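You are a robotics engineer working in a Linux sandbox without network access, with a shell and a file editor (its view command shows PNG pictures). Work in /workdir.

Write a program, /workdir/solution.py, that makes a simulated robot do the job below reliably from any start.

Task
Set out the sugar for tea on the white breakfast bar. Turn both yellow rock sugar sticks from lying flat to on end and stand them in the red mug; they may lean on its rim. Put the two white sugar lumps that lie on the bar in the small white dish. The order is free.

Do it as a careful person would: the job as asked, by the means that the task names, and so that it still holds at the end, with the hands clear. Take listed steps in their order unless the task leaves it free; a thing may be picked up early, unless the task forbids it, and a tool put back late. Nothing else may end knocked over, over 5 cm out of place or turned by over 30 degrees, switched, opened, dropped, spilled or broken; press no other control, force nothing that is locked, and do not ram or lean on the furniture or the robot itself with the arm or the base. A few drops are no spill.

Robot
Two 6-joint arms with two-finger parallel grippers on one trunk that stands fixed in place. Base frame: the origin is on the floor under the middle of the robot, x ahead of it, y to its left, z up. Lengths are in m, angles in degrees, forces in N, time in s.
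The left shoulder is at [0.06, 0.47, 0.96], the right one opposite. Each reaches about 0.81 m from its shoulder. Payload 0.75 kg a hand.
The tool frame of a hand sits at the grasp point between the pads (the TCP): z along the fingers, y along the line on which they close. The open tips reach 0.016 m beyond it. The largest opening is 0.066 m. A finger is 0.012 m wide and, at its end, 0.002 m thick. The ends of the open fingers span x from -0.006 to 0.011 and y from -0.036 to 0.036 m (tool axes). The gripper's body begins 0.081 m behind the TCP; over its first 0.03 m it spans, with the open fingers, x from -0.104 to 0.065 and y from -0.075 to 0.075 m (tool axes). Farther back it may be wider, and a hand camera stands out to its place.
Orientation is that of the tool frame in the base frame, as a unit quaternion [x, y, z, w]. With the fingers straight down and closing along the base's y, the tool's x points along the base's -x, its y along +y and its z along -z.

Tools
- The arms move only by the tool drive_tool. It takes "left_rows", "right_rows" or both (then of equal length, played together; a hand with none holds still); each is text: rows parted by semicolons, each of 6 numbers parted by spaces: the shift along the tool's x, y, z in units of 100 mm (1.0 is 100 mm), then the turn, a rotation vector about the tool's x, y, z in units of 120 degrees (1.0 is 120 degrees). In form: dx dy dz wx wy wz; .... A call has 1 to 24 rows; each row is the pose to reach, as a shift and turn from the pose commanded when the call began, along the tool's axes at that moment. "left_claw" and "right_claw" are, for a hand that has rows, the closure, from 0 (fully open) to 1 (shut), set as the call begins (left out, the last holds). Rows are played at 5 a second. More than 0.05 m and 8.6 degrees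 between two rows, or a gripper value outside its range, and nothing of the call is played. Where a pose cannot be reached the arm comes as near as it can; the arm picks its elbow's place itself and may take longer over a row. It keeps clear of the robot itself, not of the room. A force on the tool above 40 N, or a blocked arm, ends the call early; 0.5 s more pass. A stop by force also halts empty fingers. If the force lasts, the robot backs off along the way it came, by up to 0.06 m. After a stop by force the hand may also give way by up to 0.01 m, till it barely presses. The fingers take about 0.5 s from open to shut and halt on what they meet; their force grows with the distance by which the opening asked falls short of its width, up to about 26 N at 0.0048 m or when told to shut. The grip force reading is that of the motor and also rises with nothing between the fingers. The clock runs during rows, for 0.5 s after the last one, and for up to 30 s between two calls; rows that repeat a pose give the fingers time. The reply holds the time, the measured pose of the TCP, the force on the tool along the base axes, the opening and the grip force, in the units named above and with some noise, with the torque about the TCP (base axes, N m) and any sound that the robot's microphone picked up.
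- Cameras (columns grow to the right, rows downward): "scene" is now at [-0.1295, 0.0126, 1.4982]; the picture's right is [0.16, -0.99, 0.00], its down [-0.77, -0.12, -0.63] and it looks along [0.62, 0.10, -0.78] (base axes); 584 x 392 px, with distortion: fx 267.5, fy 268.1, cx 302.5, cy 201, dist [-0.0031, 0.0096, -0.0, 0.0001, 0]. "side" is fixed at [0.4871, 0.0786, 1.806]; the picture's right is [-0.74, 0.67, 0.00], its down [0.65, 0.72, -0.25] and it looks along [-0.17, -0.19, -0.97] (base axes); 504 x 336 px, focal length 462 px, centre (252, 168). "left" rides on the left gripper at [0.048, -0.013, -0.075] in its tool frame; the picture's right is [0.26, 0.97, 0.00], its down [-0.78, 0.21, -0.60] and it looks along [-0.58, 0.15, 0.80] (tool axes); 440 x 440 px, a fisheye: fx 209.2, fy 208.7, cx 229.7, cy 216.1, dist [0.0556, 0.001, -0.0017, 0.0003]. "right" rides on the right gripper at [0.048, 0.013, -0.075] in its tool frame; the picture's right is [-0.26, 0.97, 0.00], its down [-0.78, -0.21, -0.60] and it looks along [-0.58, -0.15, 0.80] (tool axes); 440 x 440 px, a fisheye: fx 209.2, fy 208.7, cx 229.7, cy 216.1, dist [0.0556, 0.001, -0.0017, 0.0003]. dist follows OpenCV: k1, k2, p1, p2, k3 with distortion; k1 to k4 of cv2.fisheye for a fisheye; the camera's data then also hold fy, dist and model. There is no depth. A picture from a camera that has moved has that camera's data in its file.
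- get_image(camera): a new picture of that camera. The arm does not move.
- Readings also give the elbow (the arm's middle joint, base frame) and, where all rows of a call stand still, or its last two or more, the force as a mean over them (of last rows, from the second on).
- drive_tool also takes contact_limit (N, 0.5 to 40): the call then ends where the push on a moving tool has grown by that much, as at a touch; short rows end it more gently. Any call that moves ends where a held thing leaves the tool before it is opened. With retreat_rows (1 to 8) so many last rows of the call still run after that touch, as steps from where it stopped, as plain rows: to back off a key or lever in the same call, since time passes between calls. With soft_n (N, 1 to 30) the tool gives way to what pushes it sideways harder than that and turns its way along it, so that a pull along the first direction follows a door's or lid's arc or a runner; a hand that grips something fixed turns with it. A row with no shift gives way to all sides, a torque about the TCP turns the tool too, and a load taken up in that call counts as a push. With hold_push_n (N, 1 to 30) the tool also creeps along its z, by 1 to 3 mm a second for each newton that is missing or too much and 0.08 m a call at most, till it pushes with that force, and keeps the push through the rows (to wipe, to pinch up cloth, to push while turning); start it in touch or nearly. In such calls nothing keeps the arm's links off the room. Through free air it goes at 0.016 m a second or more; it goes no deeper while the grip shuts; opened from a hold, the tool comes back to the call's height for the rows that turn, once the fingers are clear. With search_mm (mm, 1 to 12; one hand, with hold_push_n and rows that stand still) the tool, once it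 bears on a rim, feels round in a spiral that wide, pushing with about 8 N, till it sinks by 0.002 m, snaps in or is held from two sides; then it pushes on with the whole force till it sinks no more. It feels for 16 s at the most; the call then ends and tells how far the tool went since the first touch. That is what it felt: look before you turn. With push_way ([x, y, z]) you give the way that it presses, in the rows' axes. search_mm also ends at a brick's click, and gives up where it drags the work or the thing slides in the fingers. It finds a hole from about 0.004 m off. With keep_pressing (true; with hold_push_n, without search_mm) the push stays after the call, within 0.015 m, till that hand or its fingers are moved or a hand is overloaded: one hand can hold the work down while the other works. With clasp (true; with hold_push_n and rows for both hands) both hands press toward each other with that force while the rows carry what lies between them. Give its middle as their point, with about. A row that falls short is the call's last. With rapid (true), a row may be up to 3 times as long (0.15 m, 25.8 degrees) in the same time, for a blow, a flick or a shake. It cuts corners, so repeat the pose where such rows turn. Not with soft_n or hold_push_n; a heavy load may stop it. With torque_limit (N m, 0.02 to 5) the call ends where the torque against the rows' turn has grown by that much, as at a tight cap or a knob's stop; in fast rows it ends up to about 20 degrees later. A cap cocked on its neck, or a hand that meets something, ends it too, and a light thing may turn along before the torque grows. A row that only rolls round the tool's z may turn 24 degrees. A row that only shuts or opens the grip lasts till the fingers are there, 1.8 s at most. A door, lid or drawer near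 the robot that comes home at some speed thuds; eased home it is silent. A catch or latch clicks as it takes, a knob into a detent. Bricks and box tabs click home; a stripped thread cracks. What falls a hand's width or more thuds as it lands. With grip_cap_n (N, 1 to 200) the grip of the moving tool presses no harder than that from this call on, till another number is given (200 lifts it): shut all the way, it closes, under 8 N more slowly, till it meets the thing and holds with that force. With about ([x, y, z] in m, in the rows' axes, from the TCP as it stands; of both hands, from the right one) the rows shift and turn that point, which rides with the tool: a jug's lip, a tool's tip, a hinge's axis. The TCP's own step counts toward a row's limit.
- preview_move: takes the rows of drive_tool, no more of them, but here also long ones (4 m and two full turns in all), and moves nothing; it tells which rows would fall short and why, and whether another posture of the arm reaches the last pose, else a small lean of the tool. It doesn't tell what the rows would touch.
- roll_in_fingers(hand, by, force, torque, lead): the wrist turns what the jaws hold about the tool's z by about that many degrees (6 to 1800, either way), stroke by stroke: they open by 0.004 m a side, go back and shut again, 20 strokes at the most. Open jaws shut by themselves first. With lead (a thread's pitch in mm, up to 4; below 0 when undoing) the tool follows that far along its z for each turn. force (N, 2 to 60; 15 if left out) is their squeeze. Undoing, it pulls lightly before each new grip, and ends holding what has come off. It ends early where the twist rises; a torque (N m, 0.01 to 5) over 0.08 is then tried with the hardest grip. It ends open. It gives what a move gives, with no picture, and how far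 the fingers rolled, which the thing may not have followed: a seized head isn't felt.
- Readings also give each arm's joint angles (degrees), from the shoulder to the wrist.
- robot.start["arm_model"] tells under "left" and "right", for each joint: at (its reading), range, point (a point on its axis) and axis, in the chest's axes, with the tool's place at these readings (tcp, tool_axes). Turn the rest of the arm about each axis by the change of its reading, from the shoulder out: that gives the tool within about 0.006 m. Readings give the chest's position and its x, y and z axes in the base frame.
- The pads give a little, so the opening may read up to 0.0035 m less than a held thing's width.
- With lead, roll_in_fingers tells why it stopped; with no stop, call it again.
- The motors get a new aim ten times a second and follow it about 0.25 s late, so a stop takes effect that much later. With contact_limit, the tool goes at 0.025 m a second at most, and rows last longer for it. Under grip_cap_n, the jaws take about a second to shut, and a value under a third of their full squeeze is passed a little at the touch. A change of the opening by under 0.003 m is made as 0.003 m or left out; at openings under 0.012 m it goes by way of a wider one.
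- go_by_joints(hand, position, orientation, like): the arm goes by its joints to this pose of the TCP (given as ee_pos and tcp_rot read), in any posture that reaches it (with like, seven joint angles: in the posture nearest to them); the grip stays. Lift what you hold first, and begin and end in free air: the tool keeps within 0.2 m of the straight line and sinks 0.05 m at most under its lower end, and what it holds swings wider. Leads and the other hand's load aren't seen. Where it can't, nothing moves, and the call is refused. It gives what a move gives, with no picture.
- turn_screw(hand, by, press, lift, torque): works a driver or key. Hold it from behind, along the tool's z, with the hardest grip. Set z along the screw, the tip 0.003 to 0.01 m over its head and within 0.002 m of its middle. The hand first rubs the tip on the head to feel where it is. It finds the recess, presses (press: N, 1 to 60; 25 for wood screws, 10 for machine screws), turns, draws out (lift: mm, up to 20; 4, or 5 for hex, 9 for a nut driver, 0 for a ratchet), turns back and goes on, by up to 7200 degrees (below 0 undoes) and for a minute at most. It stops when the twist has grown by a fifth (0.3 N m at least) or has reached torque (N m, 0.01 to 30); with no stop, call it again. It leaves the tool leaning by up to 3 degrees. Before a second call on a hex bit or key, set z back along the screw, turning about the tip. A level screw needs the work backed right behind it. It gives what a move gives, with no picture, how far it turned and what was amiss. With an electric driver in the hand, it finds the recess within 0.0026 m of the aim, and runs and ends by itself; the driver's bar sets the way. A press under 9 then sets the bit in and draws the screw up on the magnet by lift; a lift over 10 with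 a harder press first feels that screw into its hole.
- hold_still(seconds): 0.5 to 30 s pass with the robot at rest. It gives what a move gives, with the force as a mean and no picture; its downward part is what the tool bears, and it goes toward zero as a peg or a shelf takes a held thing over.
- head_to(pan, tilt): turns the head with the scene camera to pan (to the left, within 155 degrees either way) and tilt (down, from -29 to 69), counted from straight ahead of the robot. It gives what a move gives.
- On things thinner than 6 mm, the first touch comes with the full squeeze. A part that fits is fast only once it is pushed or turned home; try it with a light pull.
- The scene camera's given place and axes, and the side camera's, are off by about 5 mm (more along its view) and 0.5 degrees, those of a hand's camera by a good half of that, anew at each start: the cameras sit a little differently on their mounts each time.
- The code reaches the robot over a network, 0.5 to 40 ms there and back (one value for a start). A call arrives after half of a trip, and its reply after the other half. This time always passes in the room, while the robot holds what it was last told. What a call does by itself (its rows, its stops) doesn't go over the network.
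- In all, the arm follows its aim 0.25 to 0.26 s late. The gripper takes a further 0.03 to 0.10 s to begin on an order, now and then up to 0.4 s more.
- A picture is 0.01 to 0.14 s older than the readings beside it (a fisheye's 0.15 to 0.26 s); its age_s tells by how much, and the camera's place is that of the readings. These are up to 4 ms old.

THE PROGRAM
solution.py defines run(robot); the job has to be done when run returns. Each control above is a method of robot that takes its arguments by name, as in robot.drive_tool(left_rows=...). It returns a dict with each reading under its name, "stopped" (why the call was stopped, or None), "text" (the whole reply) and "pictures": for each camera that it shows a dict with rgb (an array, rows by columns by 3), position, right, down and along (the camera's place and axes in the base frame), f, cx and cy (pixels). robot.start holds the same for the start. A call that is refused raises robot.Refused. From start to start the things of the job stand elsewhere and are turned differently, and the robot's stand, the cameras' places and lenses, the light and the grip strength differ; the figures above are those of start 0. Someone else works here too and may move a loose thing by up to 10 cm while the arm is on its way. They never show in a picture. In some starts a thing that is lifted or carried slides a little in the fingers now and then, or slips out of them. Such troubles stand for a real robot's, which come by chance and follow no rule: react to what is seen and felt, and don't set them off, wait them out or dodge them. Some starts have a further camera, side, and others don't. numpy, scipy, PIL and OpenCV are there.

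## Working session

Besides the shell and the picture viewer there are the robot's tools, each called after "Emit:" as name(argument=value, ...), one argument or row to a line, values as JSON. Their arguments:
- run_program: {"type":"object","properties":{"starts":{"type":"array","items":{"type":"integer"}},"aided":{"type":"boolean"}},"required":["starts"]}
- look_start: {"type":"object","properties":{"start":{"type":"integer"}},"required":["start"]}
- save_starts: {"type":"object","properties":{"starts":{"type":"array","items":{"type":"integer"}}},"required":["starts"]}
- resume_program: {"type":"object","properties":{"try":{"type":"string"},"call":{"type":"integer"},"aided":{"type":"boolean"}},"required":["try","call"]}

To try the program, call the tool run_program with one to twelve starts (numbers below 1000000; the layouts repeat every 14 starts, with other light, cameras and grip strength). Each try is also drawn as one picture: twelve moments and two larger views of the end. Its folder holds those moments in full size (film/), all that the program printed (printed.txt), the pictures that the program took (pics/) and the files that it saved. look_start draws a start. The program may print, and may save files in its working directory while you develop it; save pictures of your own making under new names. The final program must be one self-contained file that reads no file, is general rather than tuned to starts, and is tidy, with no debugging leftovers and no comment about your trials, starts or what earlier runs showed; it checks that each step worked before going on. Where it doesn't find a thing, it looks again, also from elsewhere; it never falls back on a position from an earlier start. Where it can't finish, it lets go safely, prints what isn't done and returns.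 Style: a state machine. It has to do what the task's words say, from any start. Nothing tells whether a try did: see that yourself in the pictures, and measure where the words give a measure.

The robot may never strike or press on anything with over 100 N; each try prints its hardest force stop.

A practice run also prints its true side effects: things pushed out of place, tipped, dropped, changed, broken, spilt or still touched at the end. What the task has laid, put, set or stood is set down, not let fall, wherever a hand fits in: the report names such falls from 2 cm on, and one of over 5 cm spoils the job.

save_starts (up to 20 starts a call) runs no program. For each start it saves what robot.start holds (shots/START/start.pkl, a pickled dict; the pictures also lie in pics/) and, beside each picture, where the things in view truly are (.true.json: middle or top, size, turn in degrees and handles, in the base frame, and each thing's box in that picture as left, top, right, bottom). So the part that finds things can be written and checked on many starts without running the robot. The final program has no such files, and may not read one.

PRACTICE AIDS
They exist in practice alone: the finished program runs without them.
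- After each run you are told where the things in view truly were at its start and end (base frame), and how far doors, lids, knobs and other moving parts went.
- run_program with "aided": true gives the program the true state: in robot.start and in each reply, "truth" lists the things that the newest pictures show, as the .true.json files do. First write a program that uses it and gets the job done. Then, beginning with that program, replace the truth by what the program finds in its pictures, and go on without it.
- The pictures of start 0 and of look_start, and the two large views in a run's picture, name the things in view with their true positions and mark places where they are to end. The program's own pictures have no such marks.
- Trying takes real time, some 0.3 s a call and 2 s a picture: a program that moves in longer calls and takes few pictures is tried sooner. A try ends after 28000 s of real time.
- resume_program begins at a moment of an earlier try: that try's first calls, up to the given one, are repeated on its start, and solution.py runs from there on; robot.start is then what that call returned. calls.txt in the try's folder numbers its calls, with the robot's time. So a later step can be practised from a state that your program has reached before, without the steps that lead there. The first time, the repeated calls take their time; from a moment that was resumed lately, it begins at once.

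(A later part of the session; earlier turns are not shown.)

```bash
cd /workdir && cat src/f_job.py; cat dev/wrap.py
```

```text
# ---------------------------------------------------------------- the job

PARK = np.array([0.25, 0.5, 1.15])
HEAD_POSES = [(0, 45), (-25, 50), (25, 50)]
GRIP_FORCE = {"lump": 15, "stick": 200}
BLOCKED = 0.006  # the lag in a descent that shows a touch
MAX_FAILURES, MAX_SEARCHES, MAX_STEPS = 8, 3, 250


class Job:
    """The state machine: each state is a method that returns the next one, or None at the end.

    begin -> survey -> choose -> inspect -> grasp -> carry -> set_down -> confirm -> survey ...
    survey leads to search while a thing is missing, and choose to review when nothing is left
    to do. A halted move, a failed check or a dead end leads to recover.
    """

    def __init__(self, robot):
        start = robot.start
        self.robot, self.troubles = robot, (Halted, NoWay, ValueError, IndexError, cv2.error, robot.Refused)
        self.world = World({hand: Chain(start["arm_model"][hand], start["chest position"]) for hand in HANDS})
        self.planners = [Planner(self.world, Arm(robot, self.world, hand)) for hand in HANDS]
        self.planner = self.piece = self.vessel = self.stroke = self.hold = self.escape = None
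        self.vain_searches, self.calibrated, self.unchecked = 0, set(), []
        self.blind = {thing: [] for thing in self.world.things}  # camera places from which a thing did not show

    @property
    def arm(self):
        return self.planner.arm

    def run(self):
        state = self.begin
        for _ in range(MAX_STEPS):
            try:
                state = state()
            except self.troubles as trouble:
                print(f"{state.__name__}: {trouble}")
                state = self.recover
            if state is None:
                break
        self.finish()

    # ------------------------------------------------------------ looking

    def take_view(self, head=False):
        view = View(self.robot.get_image(camera="scene")["pictures"]["scene"]) if head else self.arm.picture()
        self.world.set_camera(view, self.world.x)
        return view

    def look_from(self, posture, opening=MAX_OPENING):
        """Go to a posture and add the hand's picture to the map; returns it, the things seen and those moved."""
        self.travel(posture, opening)
        view = self.take_view()
        return view, *self.world.observe(view)

    def look_past_load(self):
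        """Check the load in the hand's and the head's picture, and add both to the map."""
        world, views = self.world, [self.take_view(), self.take_view(head=True)]
        self.check_hold()
        if self.piece.kind == "stick":
            others = [world.body(thing)[0] for thing in world.obstacles() if thing.kind == "stick"]
            self.hold.refit(views, self.arm.pose, others)
        for view in views:
            view.held = np.any([view.silhouette(part, 2) for part in self.hold.body(self.arm.pose)], 0)
        seen, moved = world.observe(views[0])
        if self.vessel is world.mug and self.vessel in seen:
            standing = world.contents(views[0], self.vessel)
            if len(standing) == len(world.placed("stick", "home")):
                world.fill(self.vessel, standing)
        return views[0], seen, moved + world.observe(views[1], seen)[1]

    def check_hold(self):
        if not self.hold.matches(self.arm.opening):
            self.lose_piece()
            raise Halted(f"the {self.piece.kind} has slipped")

    def lose_piece(self):
        self.world.put(self.piece, self.hold.frame(self.arm.pose)[0])
        self.hold, self.piece.place = None, "lost"

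    # ------------------------------------------------------------ moving

    def travel(self, goal, opening=MAX_OPENING, rest=2):
        """Go to a posture by a free path; an empty hand takes this opening on the way."""
        if self.hold:
            self.arm.sweep(self.planner.route(goal, self.hold.width, self.hold), EASY, rest=rest)
        else:
            self.arm.sweep(self.planner.route(goal, max(opening, self.arm.opening)), BRISK, opening, rest)

    def descend(self, stroke):
        """Go down a stroke in short steps, and stop where the tool falls behind as at a touch."""
        self.escape, *goals = stroke.pos + way_down(stroke.entry)
        for goal in goals:
            for _ in range(2):
                self.arm.glide(goal, stroke.axes, SLOW)
                if (self.arm.pose[0] - goal)[2] < BLOCKED:
                    break
            else:
                raise Halted("something is in the way")
        self.arm.settle(stroke.pos, stroke.axes)

    def withdraw(self, stroke):
        self.arm.glide(stroke.pos + stroke.exit, stroke.axes, EASY)
        self.escape = None

    def park(self, planner):
        """Take an empty hand off the bar and out of the head camera's view."""
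        arm = planner.arm
        goal = arm.chain.joints(PARK * [1, np.sign(arm.chain.shoulder[1]), 1], tool_axes(0, 20 * DEG))
        goal[5] = np.clip(arm.posture[5], -70 * DEG, 70 * DEG)
        if norm(arm.pose[0] - arm.chain.pose(goal)[0]) > 0.04:
            self.planner = planner
            try:
                arm.sweep(planner.route(goal, arm.opening), BRISK, rest=0)
            except NoWay:
                arm.lift(max(PARK[2] + 0.05 - arm.pose[0][2], 0.02))
                arm.jump(arm.model.pose(goal), goal)

    def use(self, planner):
        for other in self.planners:
            if other is not planner:
                self.park(other)
        self.planner = planner

    def nearest(self, point):
        return min(self.planners, key=lambda planner: norm((planner.chain.shoulder - point)[:2]))

    # ------------------------------------------------------------ planning

    def relays(self, piece):
        """Places and yaws at which the piece could be laid on the bar, and the cost of going on from each."""
        world = self.world
        x, y, yaws = grid(*(WORK_CENTRE[:, None] + np.arange(-WORK_HALF, WORK_HALF, 0.04)),
                          np.arange(0, 360, 30 if piece.kind == "lump" else 20) * DEG)
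        places = at_height(np.stack([x, y], -1), world.bar_z + MIDDLE_HEIGHT[piece.kind])
        room = world.margin_on_bar(carried(places, rot(2, yaws), PIECE_BALLS[piece.kind][:, :3])).min(1)
        places, yaws = places[room > 0.05], yaws[room > 0.05]
        onward = np.min([other.ease(piece, places, yaws) for other in self.planners], 0).clip(max=HOPELESS)
        return places, yaws, onward + 6 * norm(places - world.foot(piece))

    def plan_grasp(self, piece, planners):
        """The best planner and grasp for a piece: straight home if that is easy, else by way of the bar."""
        options = [(planner, planner.pick(piece, planner.put_in_vessel)) for planner in planners]
        if not any(grasp and grasp.cost < RELAY_COST + 3 for _, grasp in options):
            relays = self.relays(piece)
            for planner in planners:
                options.append((planner, planner.pick(piece, partial(planner.put_on_bar, *relays), any_end=True)))
        options = [(planner, grasp) for planner, grasp in options if grasp and (grasp.final or grasp.cost < HOPELESS)]
        return min(options, key=lambda option: option[1].cost, default=None)

    def replan_grasp(self):
        option = self.plan_grasp(self.piece, [self.planner])
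        if option is None:
            raise NoWay(f"no grasp for the {self.piece.kind}")
        self.stroke = option[1]

    def replan_put(self, near=None):
        """Plan the way into the vessel or, failing that, onto the bar."""
        final = self.stroke.final and self.vessel.place == "bar" and self.piece.failures < MAX_FAILURES
        put = final and self.planner.put_in_vessel(self.hold, near)
        put = put or self.planner.put_on_bar(*self.relays(self.piece), self.hold)
        if not put:
            raise NoWay(f"no place for the {self.piece.kind}")
        self.stroke = put

    # ------------------------------------------------------------ states

    def begin(self):
        """Take both hands out of the way, and find the bar with the head."""
        self.use(None)
        for pan, tilt in HEAD_POSES:
            self.robot.head_to(pan=pan, tilt=tilt)
            self.world.outline = find_bar(self.take_view(head=True), WORK_CENTRE, WORK_HALF + 0.1, self.world.bar_z)
            if self.world.outline is not None:
                return self.survey
        return None

    def survey(self):
        """Map the bar from the head."""
        self.use(None)
        self.world.observe(self.take_view(head=True))
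        return self.search if self.world.placed(place="lost") and self.vain_searches < MAX_SEARCHES else self.choose

    def search(self):
        """Look for what is missing with the hand cameras, first where it was last, each time from other places."""
        world = self.world
        spots = WORK_CENTRE + np.stack(grid(*[np.arange(-WORK_HALF, WORK_HALF, 0.16)] * 2), -1)
        spots = at_height(spots + 0.055 * self.vain_searches, world.bar_z)
        spots = [spot for spot in spots if world.margin_on_bar(spot) > -0.02
                 and norm(spot - self.nearest(spot).chain.shoulder) < 0.85]
        self.vain_searches += 1
        while spots and world.placed(place="lost"):
            spots.sort(key=lambda spot: norm(spot - world.foot(world.placed(place="lost")[0])))
            spot = spots.pop(0)
            self.use(self.nearest(spot))
            with suppress(NoWay):
                self.look_from(self.planner.vantage(circle(spot, 0.08), self.planner.facing(spot)))
        missing = [world.vessel(piece) for piece in world.pieces if piece.place == "lost"]
        self.unchecked += [v for v in world.placed() if v in missing and v not in self.unchecked]
        if not world.placed(place="lost"):
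            self.vain_searches -= 1
            return self.choose
        return self.review if self.unchecked else self.survey

    def choose(self):
        """Take the easiest piece next; lumps go first, while nothing stands in the mug."""
        world, options = self.world, []
        for piece in sorted(world.pieces, key=lambda piece: piece.failures):
            if piece.place == world.vessel(piece).place == "bar" and piece.failures < MAX_FAILURES:
                option = self.plan_grasp(piece, self.planners)
                if option:
                    options.append((option[1].cost + 2 * piece.failures + 8 * (piece.kind == "stick"), piece, *option))
                    if options[-1][0] < 5 + 8 * (piece.kind == "stick") * (not world.placed("lump")):
                        break
        if not options:
            return self.review if self.unchecked else None
        _, self.piece, planner, self.stroke = min(options, key=lambda option: option[0])
        self.vessel = world.vessel(self.piece)
        self.use(planner)
        return self.inspect

    def inspect(self):
        """See the piece from above; an arm's first turn also takes in the vessel, to learn its errors."""
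        world, planner, piece = self.world, self.planner, self.piece
        near, tried = planner.chain.joints(self.stroke.pos, self.stroke.axes), self.blind[piece][-3:]
        if planner not in self.calibrated:
            self.calibrated.add(planner)
            posture = planner.vantage(world.marks(self.vessel), planner.facing(world.foot(self.vessel)))
            tried.append(self.look_from(posture)[0].pos)
        for _ in range(2):
            view, seen, _ = self.look_from(planner.vantage(world.marks(piece), near, tried=tried))
            if piece in seen:
                return self.grasp
            tried.append(view.pos)
        piece.place, self.blind[piece] = "lost", tried
        world.ghosts.append((piece.kind, world.xy(piece)))
        raise NoWay(f"the {piece.kind} is not where it was")

    def grasp(self):
        """Take a last look from close by, go down, shut the jaws, lift, and check the load."""
        world, piece = self.world, self.piece
        self.replan_grasp()
        posture = self.planner.close_view(self.stroke, world.marks(piece))
        view, seen, moved = self.look_from(posture, self.stroke.opening)
        if piece in moved or (piece not in seen and world.in_view(view, piece)):
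            piece.failures += 1
            return self.inspect if piece.failures < MAX_FAILURES else self.survey
        self.stroke = self.planner.follow_piece(self.stroke)
        if moved or not self.stroke:
            self.replan_grasp()
        grasp = self.stroke
        self.travel(self.planner.top_of(grasp), grasp.opening)
        self.descend(grasp)
        self.arm.grip(0, grip_cap_n=GRIP_FORCE[piece.kind])
        if not grasp.hold.matches(self.arm.opening):
            self.arm.grip(grasp.opening)
            raise Halted(f"the jaws missed the {piece.kind}")
        self.hold, piece.place = grasp.hold, "hand"
        self.withdraw(grasp)
        self.look_past_load()
        return self.carry

    def carry(self):
        """Bring the piece to where the hand's camera sees the vessel, and plan the set-down on that."""
        world, vessel, tried = self.world, self.vessel, []
        self.replan_put()
        while self.stroke.final:
            self.travel(self.planner.vantage(world.marks(vessel), self.planner.top_of(self.stroke), self.hold, tried))
            view, seen, moved = self.look_past_load()
            tried.append(view.pos)
            sure = vessel in seen and vessel not in moved
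            if not sure and len(tried) == 4:
                vessel.place = "lost"
                self.piece.failures += 1
            self.replan_put(self.arm.posture)
            if sure:
                break
        return self.set_down

    def set_down(self):
        """Look once more from the top, lower the piece till it all but touches, let go and draw back."""
        world, piece, put = self.world, self.piece, self.stroke
        self.travel(self.planner.top_of(put))
        foot, anchor = world.foot(self.vessel), self.hold.anchor
        moved = self.look_past_load()[2]
        if (moved or norm(self.hold.anchor - anchor) > 0.012) and piece.failures < MAX_FAILURES:
            piece.failures += 1
            return self.carry
        if put.final:
            put.pos = put.pos + world.foot(self.vessel) - foot + put.axes @ (anchor - self.hold.anchor)
        self.descend(put)
        self.check_hold()
        if put.final and self.vessel is world.mug and not world.mug_stands(self.take_view()):
            raise Halted("the mug is not around the stick")
        pos, axes = self.hold.frame(self.arm.pose)
        self.arm.grip(put.opening)
        self.hold = None
        if put.final:
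            world.bring_home(piece, pos, axes)
            filled = [world.vessel(other) for other in world.placed(place="home")]
            self.unchecked = [vessel for vessel in world.placed() if vessel in filled]
        else:
            world.put(piece, pos, bearing(axes[:, 0]), 0.004)
            piece.failures, piece.relaid = piece.failures + piece.relaid, True
        self.withdraw(put)
        return self.confirm if put.final else self.survey

    def confirm(self):
        """Count what the vessel holds, from up to three sides."""
        world, vessel, planner = self.world, self.vessel, self.planner
        expected = sum(world.vessel(piece) is vessel and piece.place != "bar" for piece in world.pieces)
        self.unchecked.remove(vessel)
        found, tried = [], self.blind[vessel]
        for _ in range(3):
            near = planner.facing(world.foot(vessel))
            view, seen, _ = self.look_from(planner.vantage(world.marks(vessel), near, tried=tried[-4:]))
            tried.append(view.pos)
            if vessel in seen:
                found = max(found, world.contents(view, vessel), key=len)
            if len(found) >= expected:
                tried.clear()
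                break
        world.fill(vessel, found)
        return self.survey

    def review(self):
        """Turn to a vessel that has not been looked into since the last piece was moved."""
        self.piece, self.vessel = None, self.unchecked[0]
        self.use(self.nearest(self.world.foot(self.vessel)))
        return self.confirm

    def recover(self):
        """Back out upward; then go on with the piece if it is still held, else look the bar over."""
        if self.piece:
            self.piece.failures += 1
        if self.hold and not self.hold.matches(self.arm.opening):
            self.lose_piece()
        escape, self.escape = self.escape, None
        with suppress(*self.troubles):
            if escape is not None:
                self.world.doubt()
                self.arm.glide(escape, self.arm.pose[1], EASY)
            elif self.planner and not self.hold:
                self.arm.lift(0.02)
        if self.hold and self.piece.failures > MAX_FAILURES + 1:
            self.let_down()
        return self.carry if self.hold else self.begin if self.world.outline is None else self.survey

    # ------------------------------------------------------------ the end

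    def let_down(self):
        """Lower what the hand holds just where it is, till it touches, and let go."""
        pos, axes = self.arm.pose
        rise = UP * max(self.planner.clearance(self.arm.posture, self.hold.width, self.hold)[1], 0)
        stroke = Stroke(0, pos - rise, axes, rise, rise, self.hold.width + 0.014, self.hold)
        with suppress(*self.troubles):
            self.descend(stroke)
        self.lose_piece()
        with suppress(*self.troubles):
            self.arm.grip(stroke.opening)
            self.withdraw(stroke)

    def finish(self):
        if self.hold:
            self.let_down()
        for planner in self.planners:
            with suppress(*self.troubles):
                self.park(planner)
        left = [piece for piece in self.world.pieces if piece.place != "home"]
        for piece in left:
            print(f"Not done: a {piece.kind} was not seen in the {self.world.vessel(piece).kind}.")
        if not left:
            print("Done: both sticks stand in the mug and both lumps lie in the dish.")


def run(robot):
    Job(robot).run()


# ---- development only
import pickle as _pickle, time as _time, traceback as _tb, copy as _copy
np.set_printoptions(precision=1, suppress=True, linewidth=220)
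import builtins as _b
_T=[]
def print(*a):
    _T.append(' '.join(map(str,a)))
    if str(a[0]).startswith(('Done','Not done','Traceback')) or ': ' in str(a[0])[:12]: _b.print(_T[-1][:1500 if str(a[0]).startswith('Trace') else 60])
class _Spy:
    def __init__(s, robot):
        s._r = robot; s.start = robot.start; s.Refused = robot.Refused; s.log = [('start', {}, dict(robot.start))]; s.n = 0; s.t = 0; s.state = None
    def __getattr__(s, name):
        f = getattr(s._r, name)
        def call(**k):
            s.n += 1
            r = f(**k); s.log.append((name, k, r)); s.t = r.get('time', s.t)
            if r.get('stopped'): print('   !! call', s.n, name, 'STOPPED', r['stopped'], '|', '')
            if 'short' in r.get('text', ''): print('   !! call', s.n, [l for l in r['text'].split('\n') if 'short' in l])
            return r
        return call
def _trace(cls, name, before=None, after=None):
    f = getattr(cls, name)
    def g(self, *a, **k):
        t0 = _time.process_time(); c = before(self, *a, **k) if before else None
        r = f(self, *a, **k)
        if after: after(self, r, c, _time.process_time() - t0, *a, **k)
        return r
    g.__name__ = name; setattr(cls, name, g)
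def _enter(name):
    def f(job):
        SPY.state = name; SPY.job = job
        if name not in ('survey', 'choose', 'carry', 'grasp', 'set_down', 'begin'): print('[%d t=%.0f] %s' % (SPY.n, SPY.t, name), job.planner.arm.hand if job.planner else '', job.world.things.index(job.piece) if job.piece else '')
    return f
for _n in 'begin survey search choose inspect grasp carry set_down confirm review recover let_down'.split():
    if hasattr(Job, _n): _trace(Job, _n, _enter(_n))
def _obs(W, r, c, dt, v, *a):
    if v.hand or r[1]: print(' %d %s %s' % (SPY.n, SPY.state[:4], (v.hand or 'head')[0]), ''.join(t.kind[0] if t in r[0] else '?' if t.place == 'bar' and W.in_view(v, t) else '-' if t.place == 'bar' else t.place[0].upper() for t in W.things),
          '%.1f' % (norm(v.pos - c) * 1000), [(t.kind, (W.xy(t) * 1000).round().astype(int).tolist()) for t in r[1]] or '')
_trace(World, 'observe', lambda W, v, *a: v.pos.copy(), _obs)
_trace(Hold, 'refit', lambda h, *a: (h.pos, h.axes), lambda h, r, c, dt, *a: norm(h.pos - c[0]) > 1e-6 and print('   refit', (h.pos - c[0]) * 1000, '%.0f' % (turn_between(c[1], h.axes)[1] / DEG)))
_trace(World, 'contents', None, lambda W, r, c, dt, v, t: print('   holds', [(np.ravel(x[::2, :2] if x.ndim > 1 else x[:2]) * 1000).round().astype(int).tolist() for x in r]))
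LAG = []
_trace(Arm, 'glide', None, lambda a, r, c, dt, pos, axes, pace: LAG.append((a.pose[0] - pos) * 1000))
def _tv(job, v, c, dt, head=False):
    SPY.log.append(('note', dict(n=SPY.n, state=SPY.state, hand=job.planner.arm.hand if job.planner else None, pose=job.planner and job.arm.pose, cam=(v.pos, v.axes), x=job.world.x.copy(),
        things=[(t.place, t.rest) for t in job.world.things], piece=job.piece and job.world.things.index(job.piece), hold=job.hold and (job.hold.pos, job.hold.axes, job.hold.width)), None))
_trace(Job, 'take_view', None, _tv)
def _desc(job, r, c, dt, st, *a):
    print(' %d down c%.1f %s tilt %.0f left %s lag %s side %.0f' % (SPY.n, st.cost, '' if st.final else 'RELAY', np.arccos(-st.axes[2, 2]) / DEG, (job.arm.pose[0] - st.pos) * 1000, np.array(LAG)[:, 2].round().astype(int), norm(np.array(LAG)[:, :2]).max()))
    job.take_view()
_trace(Job, 'descend', lambda *a: LAG.clear(), _desc)
_trace(Job, 'plan_grasp', None, lambda job, r, c, dt, piece, pl: len(pl) > 1 and print(' plan', job.world.things.index(piece), r and (r[0].arm.hand, round(float(r[1].cost), 1), r[1].final), '%.1fs' % dt))
_run = run
def run(robot):
    global SPY
    SPY = _Spy(robot)
    try: _run(SPY)
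    except Exception: print(_tb.format_exc())
    finally:
        _pickle.dump(SPY.log, open('log.pkl', 'wb')); W = SPY.job.world
        print('t', SPY.t); open('trace.txt','w').write('\n'.join(_T)+'\n')
```

```bash
cd /workdir && cat runs/023_start421/trace.txt; cat src/c_world.py
```

```text
 5 surv h mdllss 1.7 [('mug', [683, -133]), ('dish', [701, 90]), ('lump', [479, 62]), ('lump', [457, 143]), ('stick', [540, -129]), ('stick', [474, -23])]
 plan 2 ('left', 10.1, True) 8.4s
 plan 3 ('left', 10.1, True) 8.2s
 plan 4 ('right', 1.7, True) 1.7s
 plan 5 ('right', 9.2, False) 2.8s
[5 t=7] inspect right 4
 7 insp r m----- 5.4 
 11 insp r --llss 5.6 
 13 gras r --l-s- 0.4 
 18 down c1.6  tilt 25 left [ 0.5 -0.4 -0.7] lag [0 1 1] side 2
 23 gras r --l-H- 0.5 
   refit [-2.7  0.  -1.3] 0
 27 carr r m-l-H- 0.9 
   holds []
 31 set_ r ----H- 0.0 
 42 down c1.4  tilt 65 left [-0.2  0.7 -1.9] lag [-2  3 -1  1  0  2 -1  0] side 3
[46 t=106] confirm right 4
 48 conf r m---H- 1.2 
   holds [[18, 0, 11, -4]]
 plan 2 ('left', 9.5, True) 5.9s
 plan 3 ('left', 9.5, True) 5.8s
 plan 5 ('right', 10.3, False) 1.9s
[51 t=115] inspect left 3
 53 insp l -d--H- 5.6 
 55 insp l --llHs 3.8 
 57 gras l --llH- 1.1 
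 64 down c9.9  tilt 20 left [ 0.1  0.1 -0.6] lag [1 1 1] side 1
 69 gras l --lHH- 0.4 
 72 carr l -d-HH- 0.6 
 76 set_ l ---HH- 0.0 
 82 down c9.9  tilt 60 left [ 0.2 -0.1 -1. ] lag [ 3  1 -3] side 2
[85 t=190] confirm left 3
 88 conf l -d-HH- 0.6 
   holds [[16, -9]]
 plan 2 ('left', 9.7, True) 8.4s
 plan 5 ('right', 10.1, False) 2.0s
[91 t=203] inspect left 2
 93 insp l --lHHs 1.6 
 95 gras l --lHHs 0.8 
 100 down c9.7  tilt 20 left [ 0.1  0.6 -0.7] lag [ 0  1 -2] side 1
 105 gras l --HHHs 0.2 
 109 carr l -dHHH- 0.5 
 113 set_ l --HHH- 0.0 
 116 down c9.3  tilt 55 left [-0.  -0.2 -1. ] lag [-1  1] side 2
[119 t=267] confirm left 2
 122 conf l -dHHH- 0.1 
   holds [[-3, 1], [16, -11]]
 plan 5 ('right', 10.1, False) 2.2s
[125 t=279] inspect right 5
 127 insp r --HHHs 0.1 
 129 gras r --HHHs 0.8 
 136 down c10.1 RELAY tilt 25 left [ 0.   0.9 -1.6] lag [-2  0 -1] side 1
 141 gras r --HHHH 0.0 
 144 set_ r --HHHH 0.0 
 149 down c8.2 RELAY tilt 25 left [ 0.9 -0.1 -0.1] lag [0 2 2 2] side 1
 plan 5 ('right', 2.8, True) 1.8s
[155 t=330] inspect right 5
 157 insp r --HHHs 0.5 
 159 gras r --HHHs 0.5 
 163 down c2.8  tilt 30 left [-0.8  0.4  0.2] lag [0 1 0] side 1
 168 gras r --HHHH 0.0 
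   refit [-1.2  0.   2.1] -2
 171 carr r m-HHHH 0.6 
   holds [[18, 0, 10, -2]]
 174 set_ r m-HHHH 1.7 
   holds []
 182 down c3.3  tilt 58 left [ 0.7 -0.5 -0.2] lag [ 3 -2 -2  1  2  4  3  0] side 2
[186 t=382] confirm right 5
 188 conf r m-HHHH 0.8 
   holds [[18, 0, 11, -4], [-15, -3, -15, -3]]
[191 t=392] review  5
[191 t=392] confirm left 
 193 conf l -dHHHH 0.2 
   holds [[-1, 1], [17, -10]]
Done: both sticks stand in the mug and both lumps lie in the dish.
t 404.3


# ---------------------------------------------------------------- the map

HANDS = ("left", "right")
BAR_HEIGHT = 0.895
WORK_CENTRE, WORK_HALF = np.array([0.52, 0.0]), 0.40
LEVELS = {"mug": LINING_HEIGHT, "dish": DISH_HEIGHT, "lump": LUMP_HEIGHT, "stick": SUGAR_SIDE / 2}
MIDDLE_HEIGHT = {"lump": LUMP_HEIGHT / 2, "stick": SUGAR_SIDE / 2}
HANDLE_WAYS = np.arange(36) * 10 * DEG

# Layout of the filter's state. An arm has six joint offsets and a shift and tilt of its base;
# a camera has a shift and a turn; a thing has x, y and its yaw.
ARM_SLOT, CAMERA_SLOT = {"left": 0, "right": 11}, {"left": 22, "right": 28, None: 34}
BAR_SLOT, THING_SLOT = 40, 41
ARM_SIGMA = np.r_[np.array([1.5, 0.5, 0.6, 3.3, 2.0, 3.0]) * DEG, 0.007, 0.007, 0.005, [0.5 * DEG] * 2]
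ARM_DRIFT = np.array([0.01, 0.015, 0.015, 0.04, 0.04, 0.04]) * DEG
HAND_CAMERA_SIGMA = np.r_[[0.003] * 3, [0.3 * DEG] * 3]
HEAD_CAMERA_SIGMA = np.r_[0.005, 0.005, 0.008, [0.5 * DEG] * 3]
BAR_SIGMA, MID_REACH, MID_REACH_SIGMA = 0.0015, np.array([0.4, 0.0, 0.04]), 0.003
MAX_SURPRISE = 50  # the chi-square beyond which a measurement contradicts the map

NEW_SCORE = {"mug": 0.36, "dish": 0.75, "lump": 0.85, "stick": 0.0}  # to believe a sighting in a new place
SHIFTED, NUDGED = 0.008, 0.04  # a thing found this far from its place has been moved, a little or more


@dataclass(eq=False)
class Thing:
    """`place` is lost, bar, hand or home; once put in its vessel, `rest` holds its points from that foot."""
    kind: str
    slot: int
    place: str = "lost"
    rest: np.ndarray = None
    failures: int = 0
    relaid: bool = False


def jacobian(function, x, step=1e-5):
    value = function(x)
    return value, np.stack([(function(x + d) - value) / step for d in step * np.eye(len(x))], -1)


class World:
    """Kalman filter over the things' places, the bar's height and the errors of arms and cameras."""

    def __init__(self, models):
        self.models = models
        kinds = ("mug", "dish", "lump", "lump", "stick", "stick")
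        self.things = [Thing(kind, THING_SLOT + 3 * i) for i, kind in enumerate(kinds)]
        self.mug, self.dish, self.pieces = self.things[0], self.things[1], self.things[2:]
        sigma = np.r_[ARM_SIGMA, ARM_SIGMA, HAND_CAMERA_SIGMA, HAND_CAMERA_SIGMA, HEAD_CAMERA_SIGMA,
                      BAR_SIGMA, np.zeros(3 * len(kinds))]
        self.x, self.cov = np.zeros(len(sigma)), np.diag(sigma ** 2)
        self.x[BAR_SLOT] = BAR_HEIGHT
        self.located, self.ghosts, self.outline = set(), [], None
        self.handle_doubt = np.zeros(len(HANDLE_WAYS))
        for hand, model in models.items():  # in the middle of its reach, an arm reads its TCP's place well
            middle = model.shoulder + MID_REACH
            read = model.joints(middle, tool_axes(0, 0))
            self.absorb(lambda x: (self.tool(hand, read, x)[0] - middle) / MID_REACH_SIGMA)

    @property
    def bar_z(self):
        return self.x[BAR_SLOT]

    def xy(self, thing):
        return self.x[thing.slot:thing.slot + 2].copy()

    def yaw(self, thing):
        return self.x[thing.slot + 2]

    def foot(self, thing):
        return at_height(self.xy(thing), self.bar_z)

    def frame(self, piece):
        return self.foot(piece) + UP * MIDDLE_HEIGHT[piece.kind], rot(2, self.yaw(piece))

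    def vessel(self, piece):
        return self.mug if piece.kind == "stick" else self.dish

    def placed(self, kind=None, place="bar"):
        return [t for t in self.things if t.place == place and kind in (None, t.kind)]

    def obstacles(self):
        """What the hands keep clear of; a vessel that is lost may still stand where it was."""
        return [t for t in self.things if t.place == "bar" or t.kind in RINGS or t.rest is not None]

    def stick_points(self, stick):
        """Sugar end, neck and handle end of a stick that lies on the bar or stands in the mug."""
        if stick.rest is not None:
            return self.foot(self.mug) + stick.rest
        along = np.array([-SUGAR_LENGTH / 2, SUGAR_LENGTH / 2, HANDLE_END])[:, None]
        return at_height(self.xy(stick) + unit(self.yaw(stick)) * along, self.bar_z + SUGAR_SIDE / 2)

    def middle(self, thing):
        if thing.kind == "stick":
            return self.stick_points(thing)[::2].mean(0)
        if thing.rest is not None:
            return self.foot(self.dish) + thing.rest
        return self.foot(thing) + UP * LEVELS[thing.kind] / 2

    def marks(self, thing):
        """The points that a picture has to show for a thing on the bar to be measured."""
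        level = self.foot(thing) + UP * LEVELS[thing.kind]
        if thing.kind == "stick":
            outline = box_corners([-0.037, 0, 0.037], [-0.014, 0.014], [0])
            return carried(level, rot(2, self.yaw(thing)), np.r_[outline, [[0.05, 0, 0], [0.07, 0, 0]]])
        return circle(level, {"mug": MUG_INNER, "dish": DISH_RIM, "lump": 0.018}[thing.kind], 12)

    def handle_points(self, ways):
        shape = np.stack([MUG_HANDLE[:, 0], 0 * MUG_HANDLE[:, 0], MUG_HANDLE[:, 1]], -1)
        return carried(self.foot(self.mug), rot(2, ways), shape)

    def handle_ways(self):
        return HANDLE_WAYS[self.handle_doubt < self.handle_doubt.min() + 0.45]

    def margin_on_bar(self, xy):
        """How far inside the bar's outline these places lie (m)."""
        edges = np.roll(self.outline, -1, 0) - self.outline
        inward = edges[:, ::-1] * [-1, 1] / norm(edges)[:, None]
        return ((np.asarray(xy)[..., None, :2] - self.outline) * inward).sum(-1).min(-1)

    def offsets(self, hand, x=None):
        """True joint angles less read ones."""
        return (self.x if x is None else x)[ARM_SLOT[hand]:][:6]

    def chain(self, hand, x=None):
        """The arm's kinematics from its true base."""
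        own = (self.x if x is None else x)[ARM_SLOT[hand]:]
        return self.models[hand].reseated(own[6:9], own[9:11])

    def tool(self, hand, read, x):
        """The tool's true pose at these joint readings, under the state x."""
        return self.chain(hand, x).pose(read + self.offsets(hand, x))

    def mount(self, view, x):
        """The camera's true pose on what carries it, under the state x."""
        error, (pos, axes) = x[CAMERA_SLOT[view.hand]:][:6], view.mount
        return pos + axes @ error[:3], axes @ Rotation.from_rotvec(error[3:]).as_matrix()

    def set_camera(self, view, x):
        """Give the view the pose that its camera has under the state x."""
        view.pos, view.axes = self.mount(view, x)
        if view.hand is not None:
            pos, axes = self.tool(view.hand, view.posture, x)
            view.pos, view.axes = pos + axes @ view.pos, axes @ view.axes

    def put(self, thing, xy, yaw=0.0, sigma=0.02):
        """Enter a thing anew. For mug and dish the third entry corrects the radius."""
        ring, slots = thing.kind in RINGS, thing.slot + np.arange(3)
        self.cov[slots], self.cov[:, slots] = 0, 0
        self.cov[slots, slots] = np.square([sigma, sigma, 0.0004 if ring else 0.3])
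        self.x[slots] = *xy[:2], 0.0 if ring else yaw
        thing.place, thing.rest = "bar", None

    def updated(self, misfit):
        """Iterated update on residuals in standard deviations, in which outliers weigh less.

        Returns how badly they agree with the map, and the new state and covariance.
        """
        x = self.x
        for turn in range(5):
            r, slope = jacobian(misfit, x)
            weight = 1 / np.hypot(1, r / 2.5) if turn > 1 else np.ones(len(r))
            r, slope = r * weight, slope * weight[:, None]
            pull = np.linalg.solve(slope @ self.cov @ slope.T + np.eye(len(r)), slope).T
            force = pull @ (r + slope @ (self.x - x))
            x = self.x - self.cov @ force
        cov = self.cov - self.cov @ pull @ slope @ self.cov
        return force @ (self.x - x) + 2 * np.mean(misfit(x) ** 2), x, (cov + cov.T) / 2

    def absorb(self, misfit):
        surprise, x, cov = self.updated(misfit)
        if surprise < MAX_SURPRISE:
            self.x, self.cov = x, cov

    def reconcile(self, view, pairs):
        """Absorb as many of these sightings as agree with the map, and return them."""
        options = [pairs]
        while options[0]:
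            updates = [(*self.updated(partial(self.misfit, view, part)), part) for part in options]
            surprise, x, cov, pairs = min(updates, key=lambda update: update[0])
            if surprise < MAX_SURPRISE:
                self.x, self.cov = x, cov
                return pairs
            options = list(itertools.combinations(pairs, len(pairs) - 1))
        return []

    def misfit(self, view, pairs, x):
        self.set_camera(view, x)
        parts = []
        for thing, seen in pairs:
            xy, third, z = x[thing.slot:thing.slot + 2], x[thing.slot + 2], x[BAR_SLOT] + LEVELS[thing.kind]
            centre, outline = (view.on_plane(rays, z)[..., :2] - xy for rays in (seen.centre, seen.outline))
            if thing.kind in RINGS:
                sigma = (0.0002 + 0.3 * seen.grain) * np.sqrt(len(outline) / 6)
                reach = (outline * unit(bearing(outline - centre))).sum(1)
                parts.append((reach - RINGS[thing.kind][1] - third) / sigma)
            elif thing.kind == "lump":
                turn = wrap(bearing(outline[0] - outline[1]) - third, np.pi / 2)
                parts += [centre / (0.0003 + 0.4 * seen.grain), [turn / (0.03 + 60 * seen.grain)]]
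            else:
                sigma = (0.0003 + 0.3 * seen.grain) * np.sqrt(len(outline) / 2 + 1)
                parts += [centre / (0.0008 + 0.6 * seen.grain + 0.001 * view.slant(at_height(seen.xy, z))),
                          outline @ unit(third + np.pi / 2) / sigma]
                if seen.end is not None:
                    length = (view.on_plane(seen.end, z)[:2] - xy) @ unit(third)
                    parts.append([(length - HANDLE_END) / (0.001 + seen.grain)])
        return np.concatenate(parts)

    def innovation(self, view, things, rays):
        """How far these rays miss the things' middles, and the covariance of that."""
        def miss(x):
            self.set_camera(view, x)
            return np.concatenate([view.on_plane(ray, x[BAR_SLOT] + LEVELS[t.kind])[:2] - x[t.slot:t.slot + 2]
                                   for t, ray in zip(things, rays)])

        r, slope = jacobian(miss, self.x)
        self.set_camera(view, self.x)
        return r, slope @ self.cov @ slope.T

    def body(self, thing):
        """Convex parts that make up a thing, each as a set of points."""
        if thing.kind == "stick":
            return stick_body(self.stick_points(thing))
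        foot = self.foot(thing)
        if thing is self.mug:
            return [np.r_[circle(foot, MUG_OUTER), circle(foot + UP * MUG_HEIGHT, MUG_OUTER)]]
        return [np.r_[circle(foot, DISH_FLAT + 0.004), circle(foot + UP * DISH_HEIGHT, DISH_RIM)]]

    def hidden(self, view, kind):
        """Pixels in which another thing shows rather than one of this kind."""
        covers = {"mug": [], "dish": self.placed("mug"), "stick": self.placed("mug"),
                  "lump": self.placed("mug") + self.placed("dish")}[kind]
        mask = view.held.copy()
        for thing in covers + self.placed("stick", "home") * (kind != "mug"):
            for part in self.body(thing):
                mask |= view.silhouette(part, 2)
        return mask

    def detect(self, view, kind, centre, half, scales=(1.0,)):
        hidden = self.hidden(view, kind)
        if kind in RINGS:
            found = find_ring(kind, view, centre, half, self.bar_z, hidden, scales)
        else:
            found = (find_lumps if kind == "lump" else find_sticks)(view, centre, half, self.bar_z, hidden)
        return [s for s in found if s.sure and view.resolves(at_height(s.xy, self.bar_z + LEVELS[kind]))]

    def in_view(self, view, thing):
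        """Whether the thing would have to show in this picture if it were where the map has it."""
        marks = self.marks(thing)
        free = sample(view.clear * ~self.hidden(view, thing.kind), view.project(marks))
        return view.resolves(marks.mean(0)) and free.mean() > (0.7 if thing.kind in RINGS else 0.95)

    def match(self, view):
        """The largest set of sightings near the things' places that one camera pose explains."""
        options, rough = [], False
        for thing in self.placed():
            middle = self.foot(thing) + UP * LEVELS[thing.kind]
            if not view.resolves(middle):
                continue
            spread = np.sqrt(self.innovation(view, [thing], [(middle - view.pos) @ view.axes])[1].trace())
            rough |= spread > 0.008
            found = self.detect(view, thing.kind, middle[:2], min(0.008 + 2.5 * spread, 0.07),
                                (0.9, 0.95, 1.0, 1.05, 1.1) if spread > 0.008 else (1.0,))
            options += [(thing, seen) for seen in sorted(found, key=lambda s: norm(s.xy - middle[:2]))[:2]
                        if thing.kind != "stick" or np.cos(seen.yaw - self.yaw(thing)) > 0.95]
        if not options:
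            return [], False
        r, cov = self.innovation(view, [t for t, _ in options], [s.centre for _, s in options])
        cov += np.diag(np.repeat([0.001 + 0.6 * s.grain + 0.002 * (t.kind == "stick") for t, s in options], 2) ** 2)

        def merit(chosen):
            pairs = itertools.combinations([options[i] for i in chosen], 2)
            if any(a is b or (a.kind == b.kind and norm(s.xy - t.xy) < 0.008) for (a, s), (b, t) in pairs):
                return -np.inf
            rows = np.array([2 * i + k for i in chosen for k in (0, 1)], int)
            return 16 * len(chosen) - r[rows] @ np.linalg.solve(cov[np.ix_(rows, rows)], r[rows])

        subsets = (c for n in range(7) for c in itertools.combinations(range(len(options)), n))
        return [options[i] for i in max(subsets, key=merit)], rough

    def credible(self, view, found):
        """Whether a sighting is good enough to enter a thing in a new place."""
        coarse = view.hand is None
        if coarse and any(kind == found.kind and norm(xy - found.xy) < 0.015 for kind, xy in self.ghosts):
            return False
        margin = (0.02 if coarse else 0.003) if found.kind == "lump" else -0.015
        return found.score > NEW_SCORE[found.kind] and self.margin_on_bar(found.xy) > margin

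    def discover(self, view, seen):
        """Enter sightings that no known thing explains; returns the things entered and how far each moved."""
        shifts, centre, half = {}, WORK_CENTRE, WORK_HALF
        if view.hand is not None:
            centre, half = view.pos[:2] + view.axes[:2, 2] * 0.1, 0.22
        for kind in LEVELS:
            wanted = [t for t in self.things if t.kind == kind and t not in seen and (
                t.place == "lost" or (t.place == "bar" and (kind != "lump" or self.in_view(view, t))))]
            for found in sorted(self.detect(view, kind, centre, half) if wanted else [], key=lambda s: -s.score):
                explained = any(norm(self.xy(t) - found.xy) < 0.013 for t in self.placed(kind) if t not in wanted)
                if not wanted or explained or not self.credible(view, found):
                    continue
                thing = min(wanted, key=lambda t: norm(self.xy(t) - found.xy) if t.place == "bar" else 0.13)
                wanted.remove(thing)
                shift = norm(self.xy(thing) - found.xy) if thing.place == "bar" else np.inf
                if view.hand is not None or shift > SHIFTED:
                    self.put(thing, found.xy, found.yaw)
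                    self.reconcile(view, [(thing, found)])
                    self.set_camera(view, self.x)
                    if shift < np.inf:  # it may not be at rest yet, so it is no landmark till it is seen again
                        self.put(thing, self.xy(thing), self.yaw(thing), np.clip(shift, 0.003, 0.02))
                    shifts[thing] = shift
        return shifts

    def carve_handle(self, view):
        """Rule out the ways in which the mug's handle would show where nothing red is."""
        uv = view.project(self.handle_points(HANDLE_WAYS))
        red = cv2.dilate((redness(view.rgb) > RED).astype(np.float32), disc(5))
        free = view.clear * ~self.hidden(view, "dish")
        self.handle_doubt += (sample(free * (1 - red), uv) > 0.5).mean(1)

    def locate(self, view):
        """Tie a hand's camera to its fingertips."""
        place = locate_camera(view, *view.mount, view.opening)
        if place is not None:
            tips = (FINGERTIPS - place) @ view.mount[1]

            def misfit(x):
                pos, axes = self.mount(view, x)
                return (pos + axes @ tips - FINGERTIPS) / [0.0005, 0.0004, 0.0007]

            self.absorb(misfit)
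            self.located.add(view.hand)

    def doubt(self):
        """Something was not where the map has it: let the next pictures count for more."""
        arms, places = np.arange(2 * len(ARM_SIGMA)), np.add.outer([thing.slot for thing in self.things], [0, 1])
        self.cov[arms, arms] += (0.4 * np.tile(ARM_SIGMA, 2)) ** 2
        self.cov[places, places] += 0.003 ** 2

    def observe(self, view, settled=()):
        """Refine the map with one picture; returns the things seen and those found somewhere new.

        Things that a better picture has just `settled` are not looked for elsewhere.
        """
        if view.hand is not None:
            joints = ARM_SLOT[view.hand] + np.arange(6)
            self.cov[joints, joints] += ARM_DRIFT ** 2
            if view.opening > MAX_OPENING - 0.002 and view.hand not in self.located:
                self.locate(view)
        self.set_camera(view, self.x)
        prior = self.x, self.cov
        for _ in range(2):
            pairs, rough = self.match(view)
            if pairs:
                self.x, self.cov = prior
                pairs = self.reconcile(view, pairs)
                self.set_camera(view, self.x)
            if not rough:
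                break
        seen = [thing for thing, _ in pairs]
        shifts = self.discover(view, [*seen, *settled]) if seen or view.hand is None or not rough else {}
        seen, moved = seen + list(shifts), [thing for thing in shifts if shifts[thing] > SHIFTED]
        if any(shifts[thing] < NUDGED for thing in moved):
            self.doubt()
        if self.mug in moved:
            self.handle_doubt[:] = 0
        if self.mug in seen:
            self.carve_handle(view)
        return seen, moved

    def bring_home(self, piece, pos, axes):
        """Enter a piece that was let go in its vessel with its middle and axes so."""
        off = pos - self.foot(self.vessel(piece))
        if piece.kind == "stick":
            end = at_height(off - axes[:, 0] * SUGAR_LENGTH / 2, MUG_FLOOR)
            piece.rest = end + np.outer([0, SUGAR_LENGTH, STICK_LENGTH], UP)
        else:
            piece.rest = at_height(off, DISH_FLOOR + LUMP_HEIGHT / 2)
        piece.place = "home"

    def contents(self, view, vessel):
        """The pieces that this picture shows in the vessel, each as its `rest`."""
        return (find_standing if vessel is self.mug else find_dished)(view, self.foot(vessel))

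    def fill(self, vessel, rests):
        """Enter these as all that the vessel holds; a piece put there but not among them is lost."""
        free = [t for t in self.pieces if self.vessel(t) is vessel and t.place in ("home", "lost")]
        for index, piece in enumerate(sorted(free, key=lambda t: t.rest is None)):
            piece.place, piece.rest = ("home", rests[index]) if index < len(rests) else ("lost", piece.rest)

    def mug_stands(self, view):
        """Whether the mug's wall shows red wherever this picture should have it."""
        foot = self.foot(self.mug)
        way, height = grid(bearing(view.pos - foot) + np.linspace(-50, 50, 9) * DEG, np.linspace(0.03, 0.075, 5))
        uv = view.project(foot + at_height(unit(way) * MUG_OUTER, height))
        free = sample(view.clear, uv) > 0.5
        return (sample(redness(view.rgb), uv) > 0.15)[free].sum() >= 0.6 * free.sum()
```

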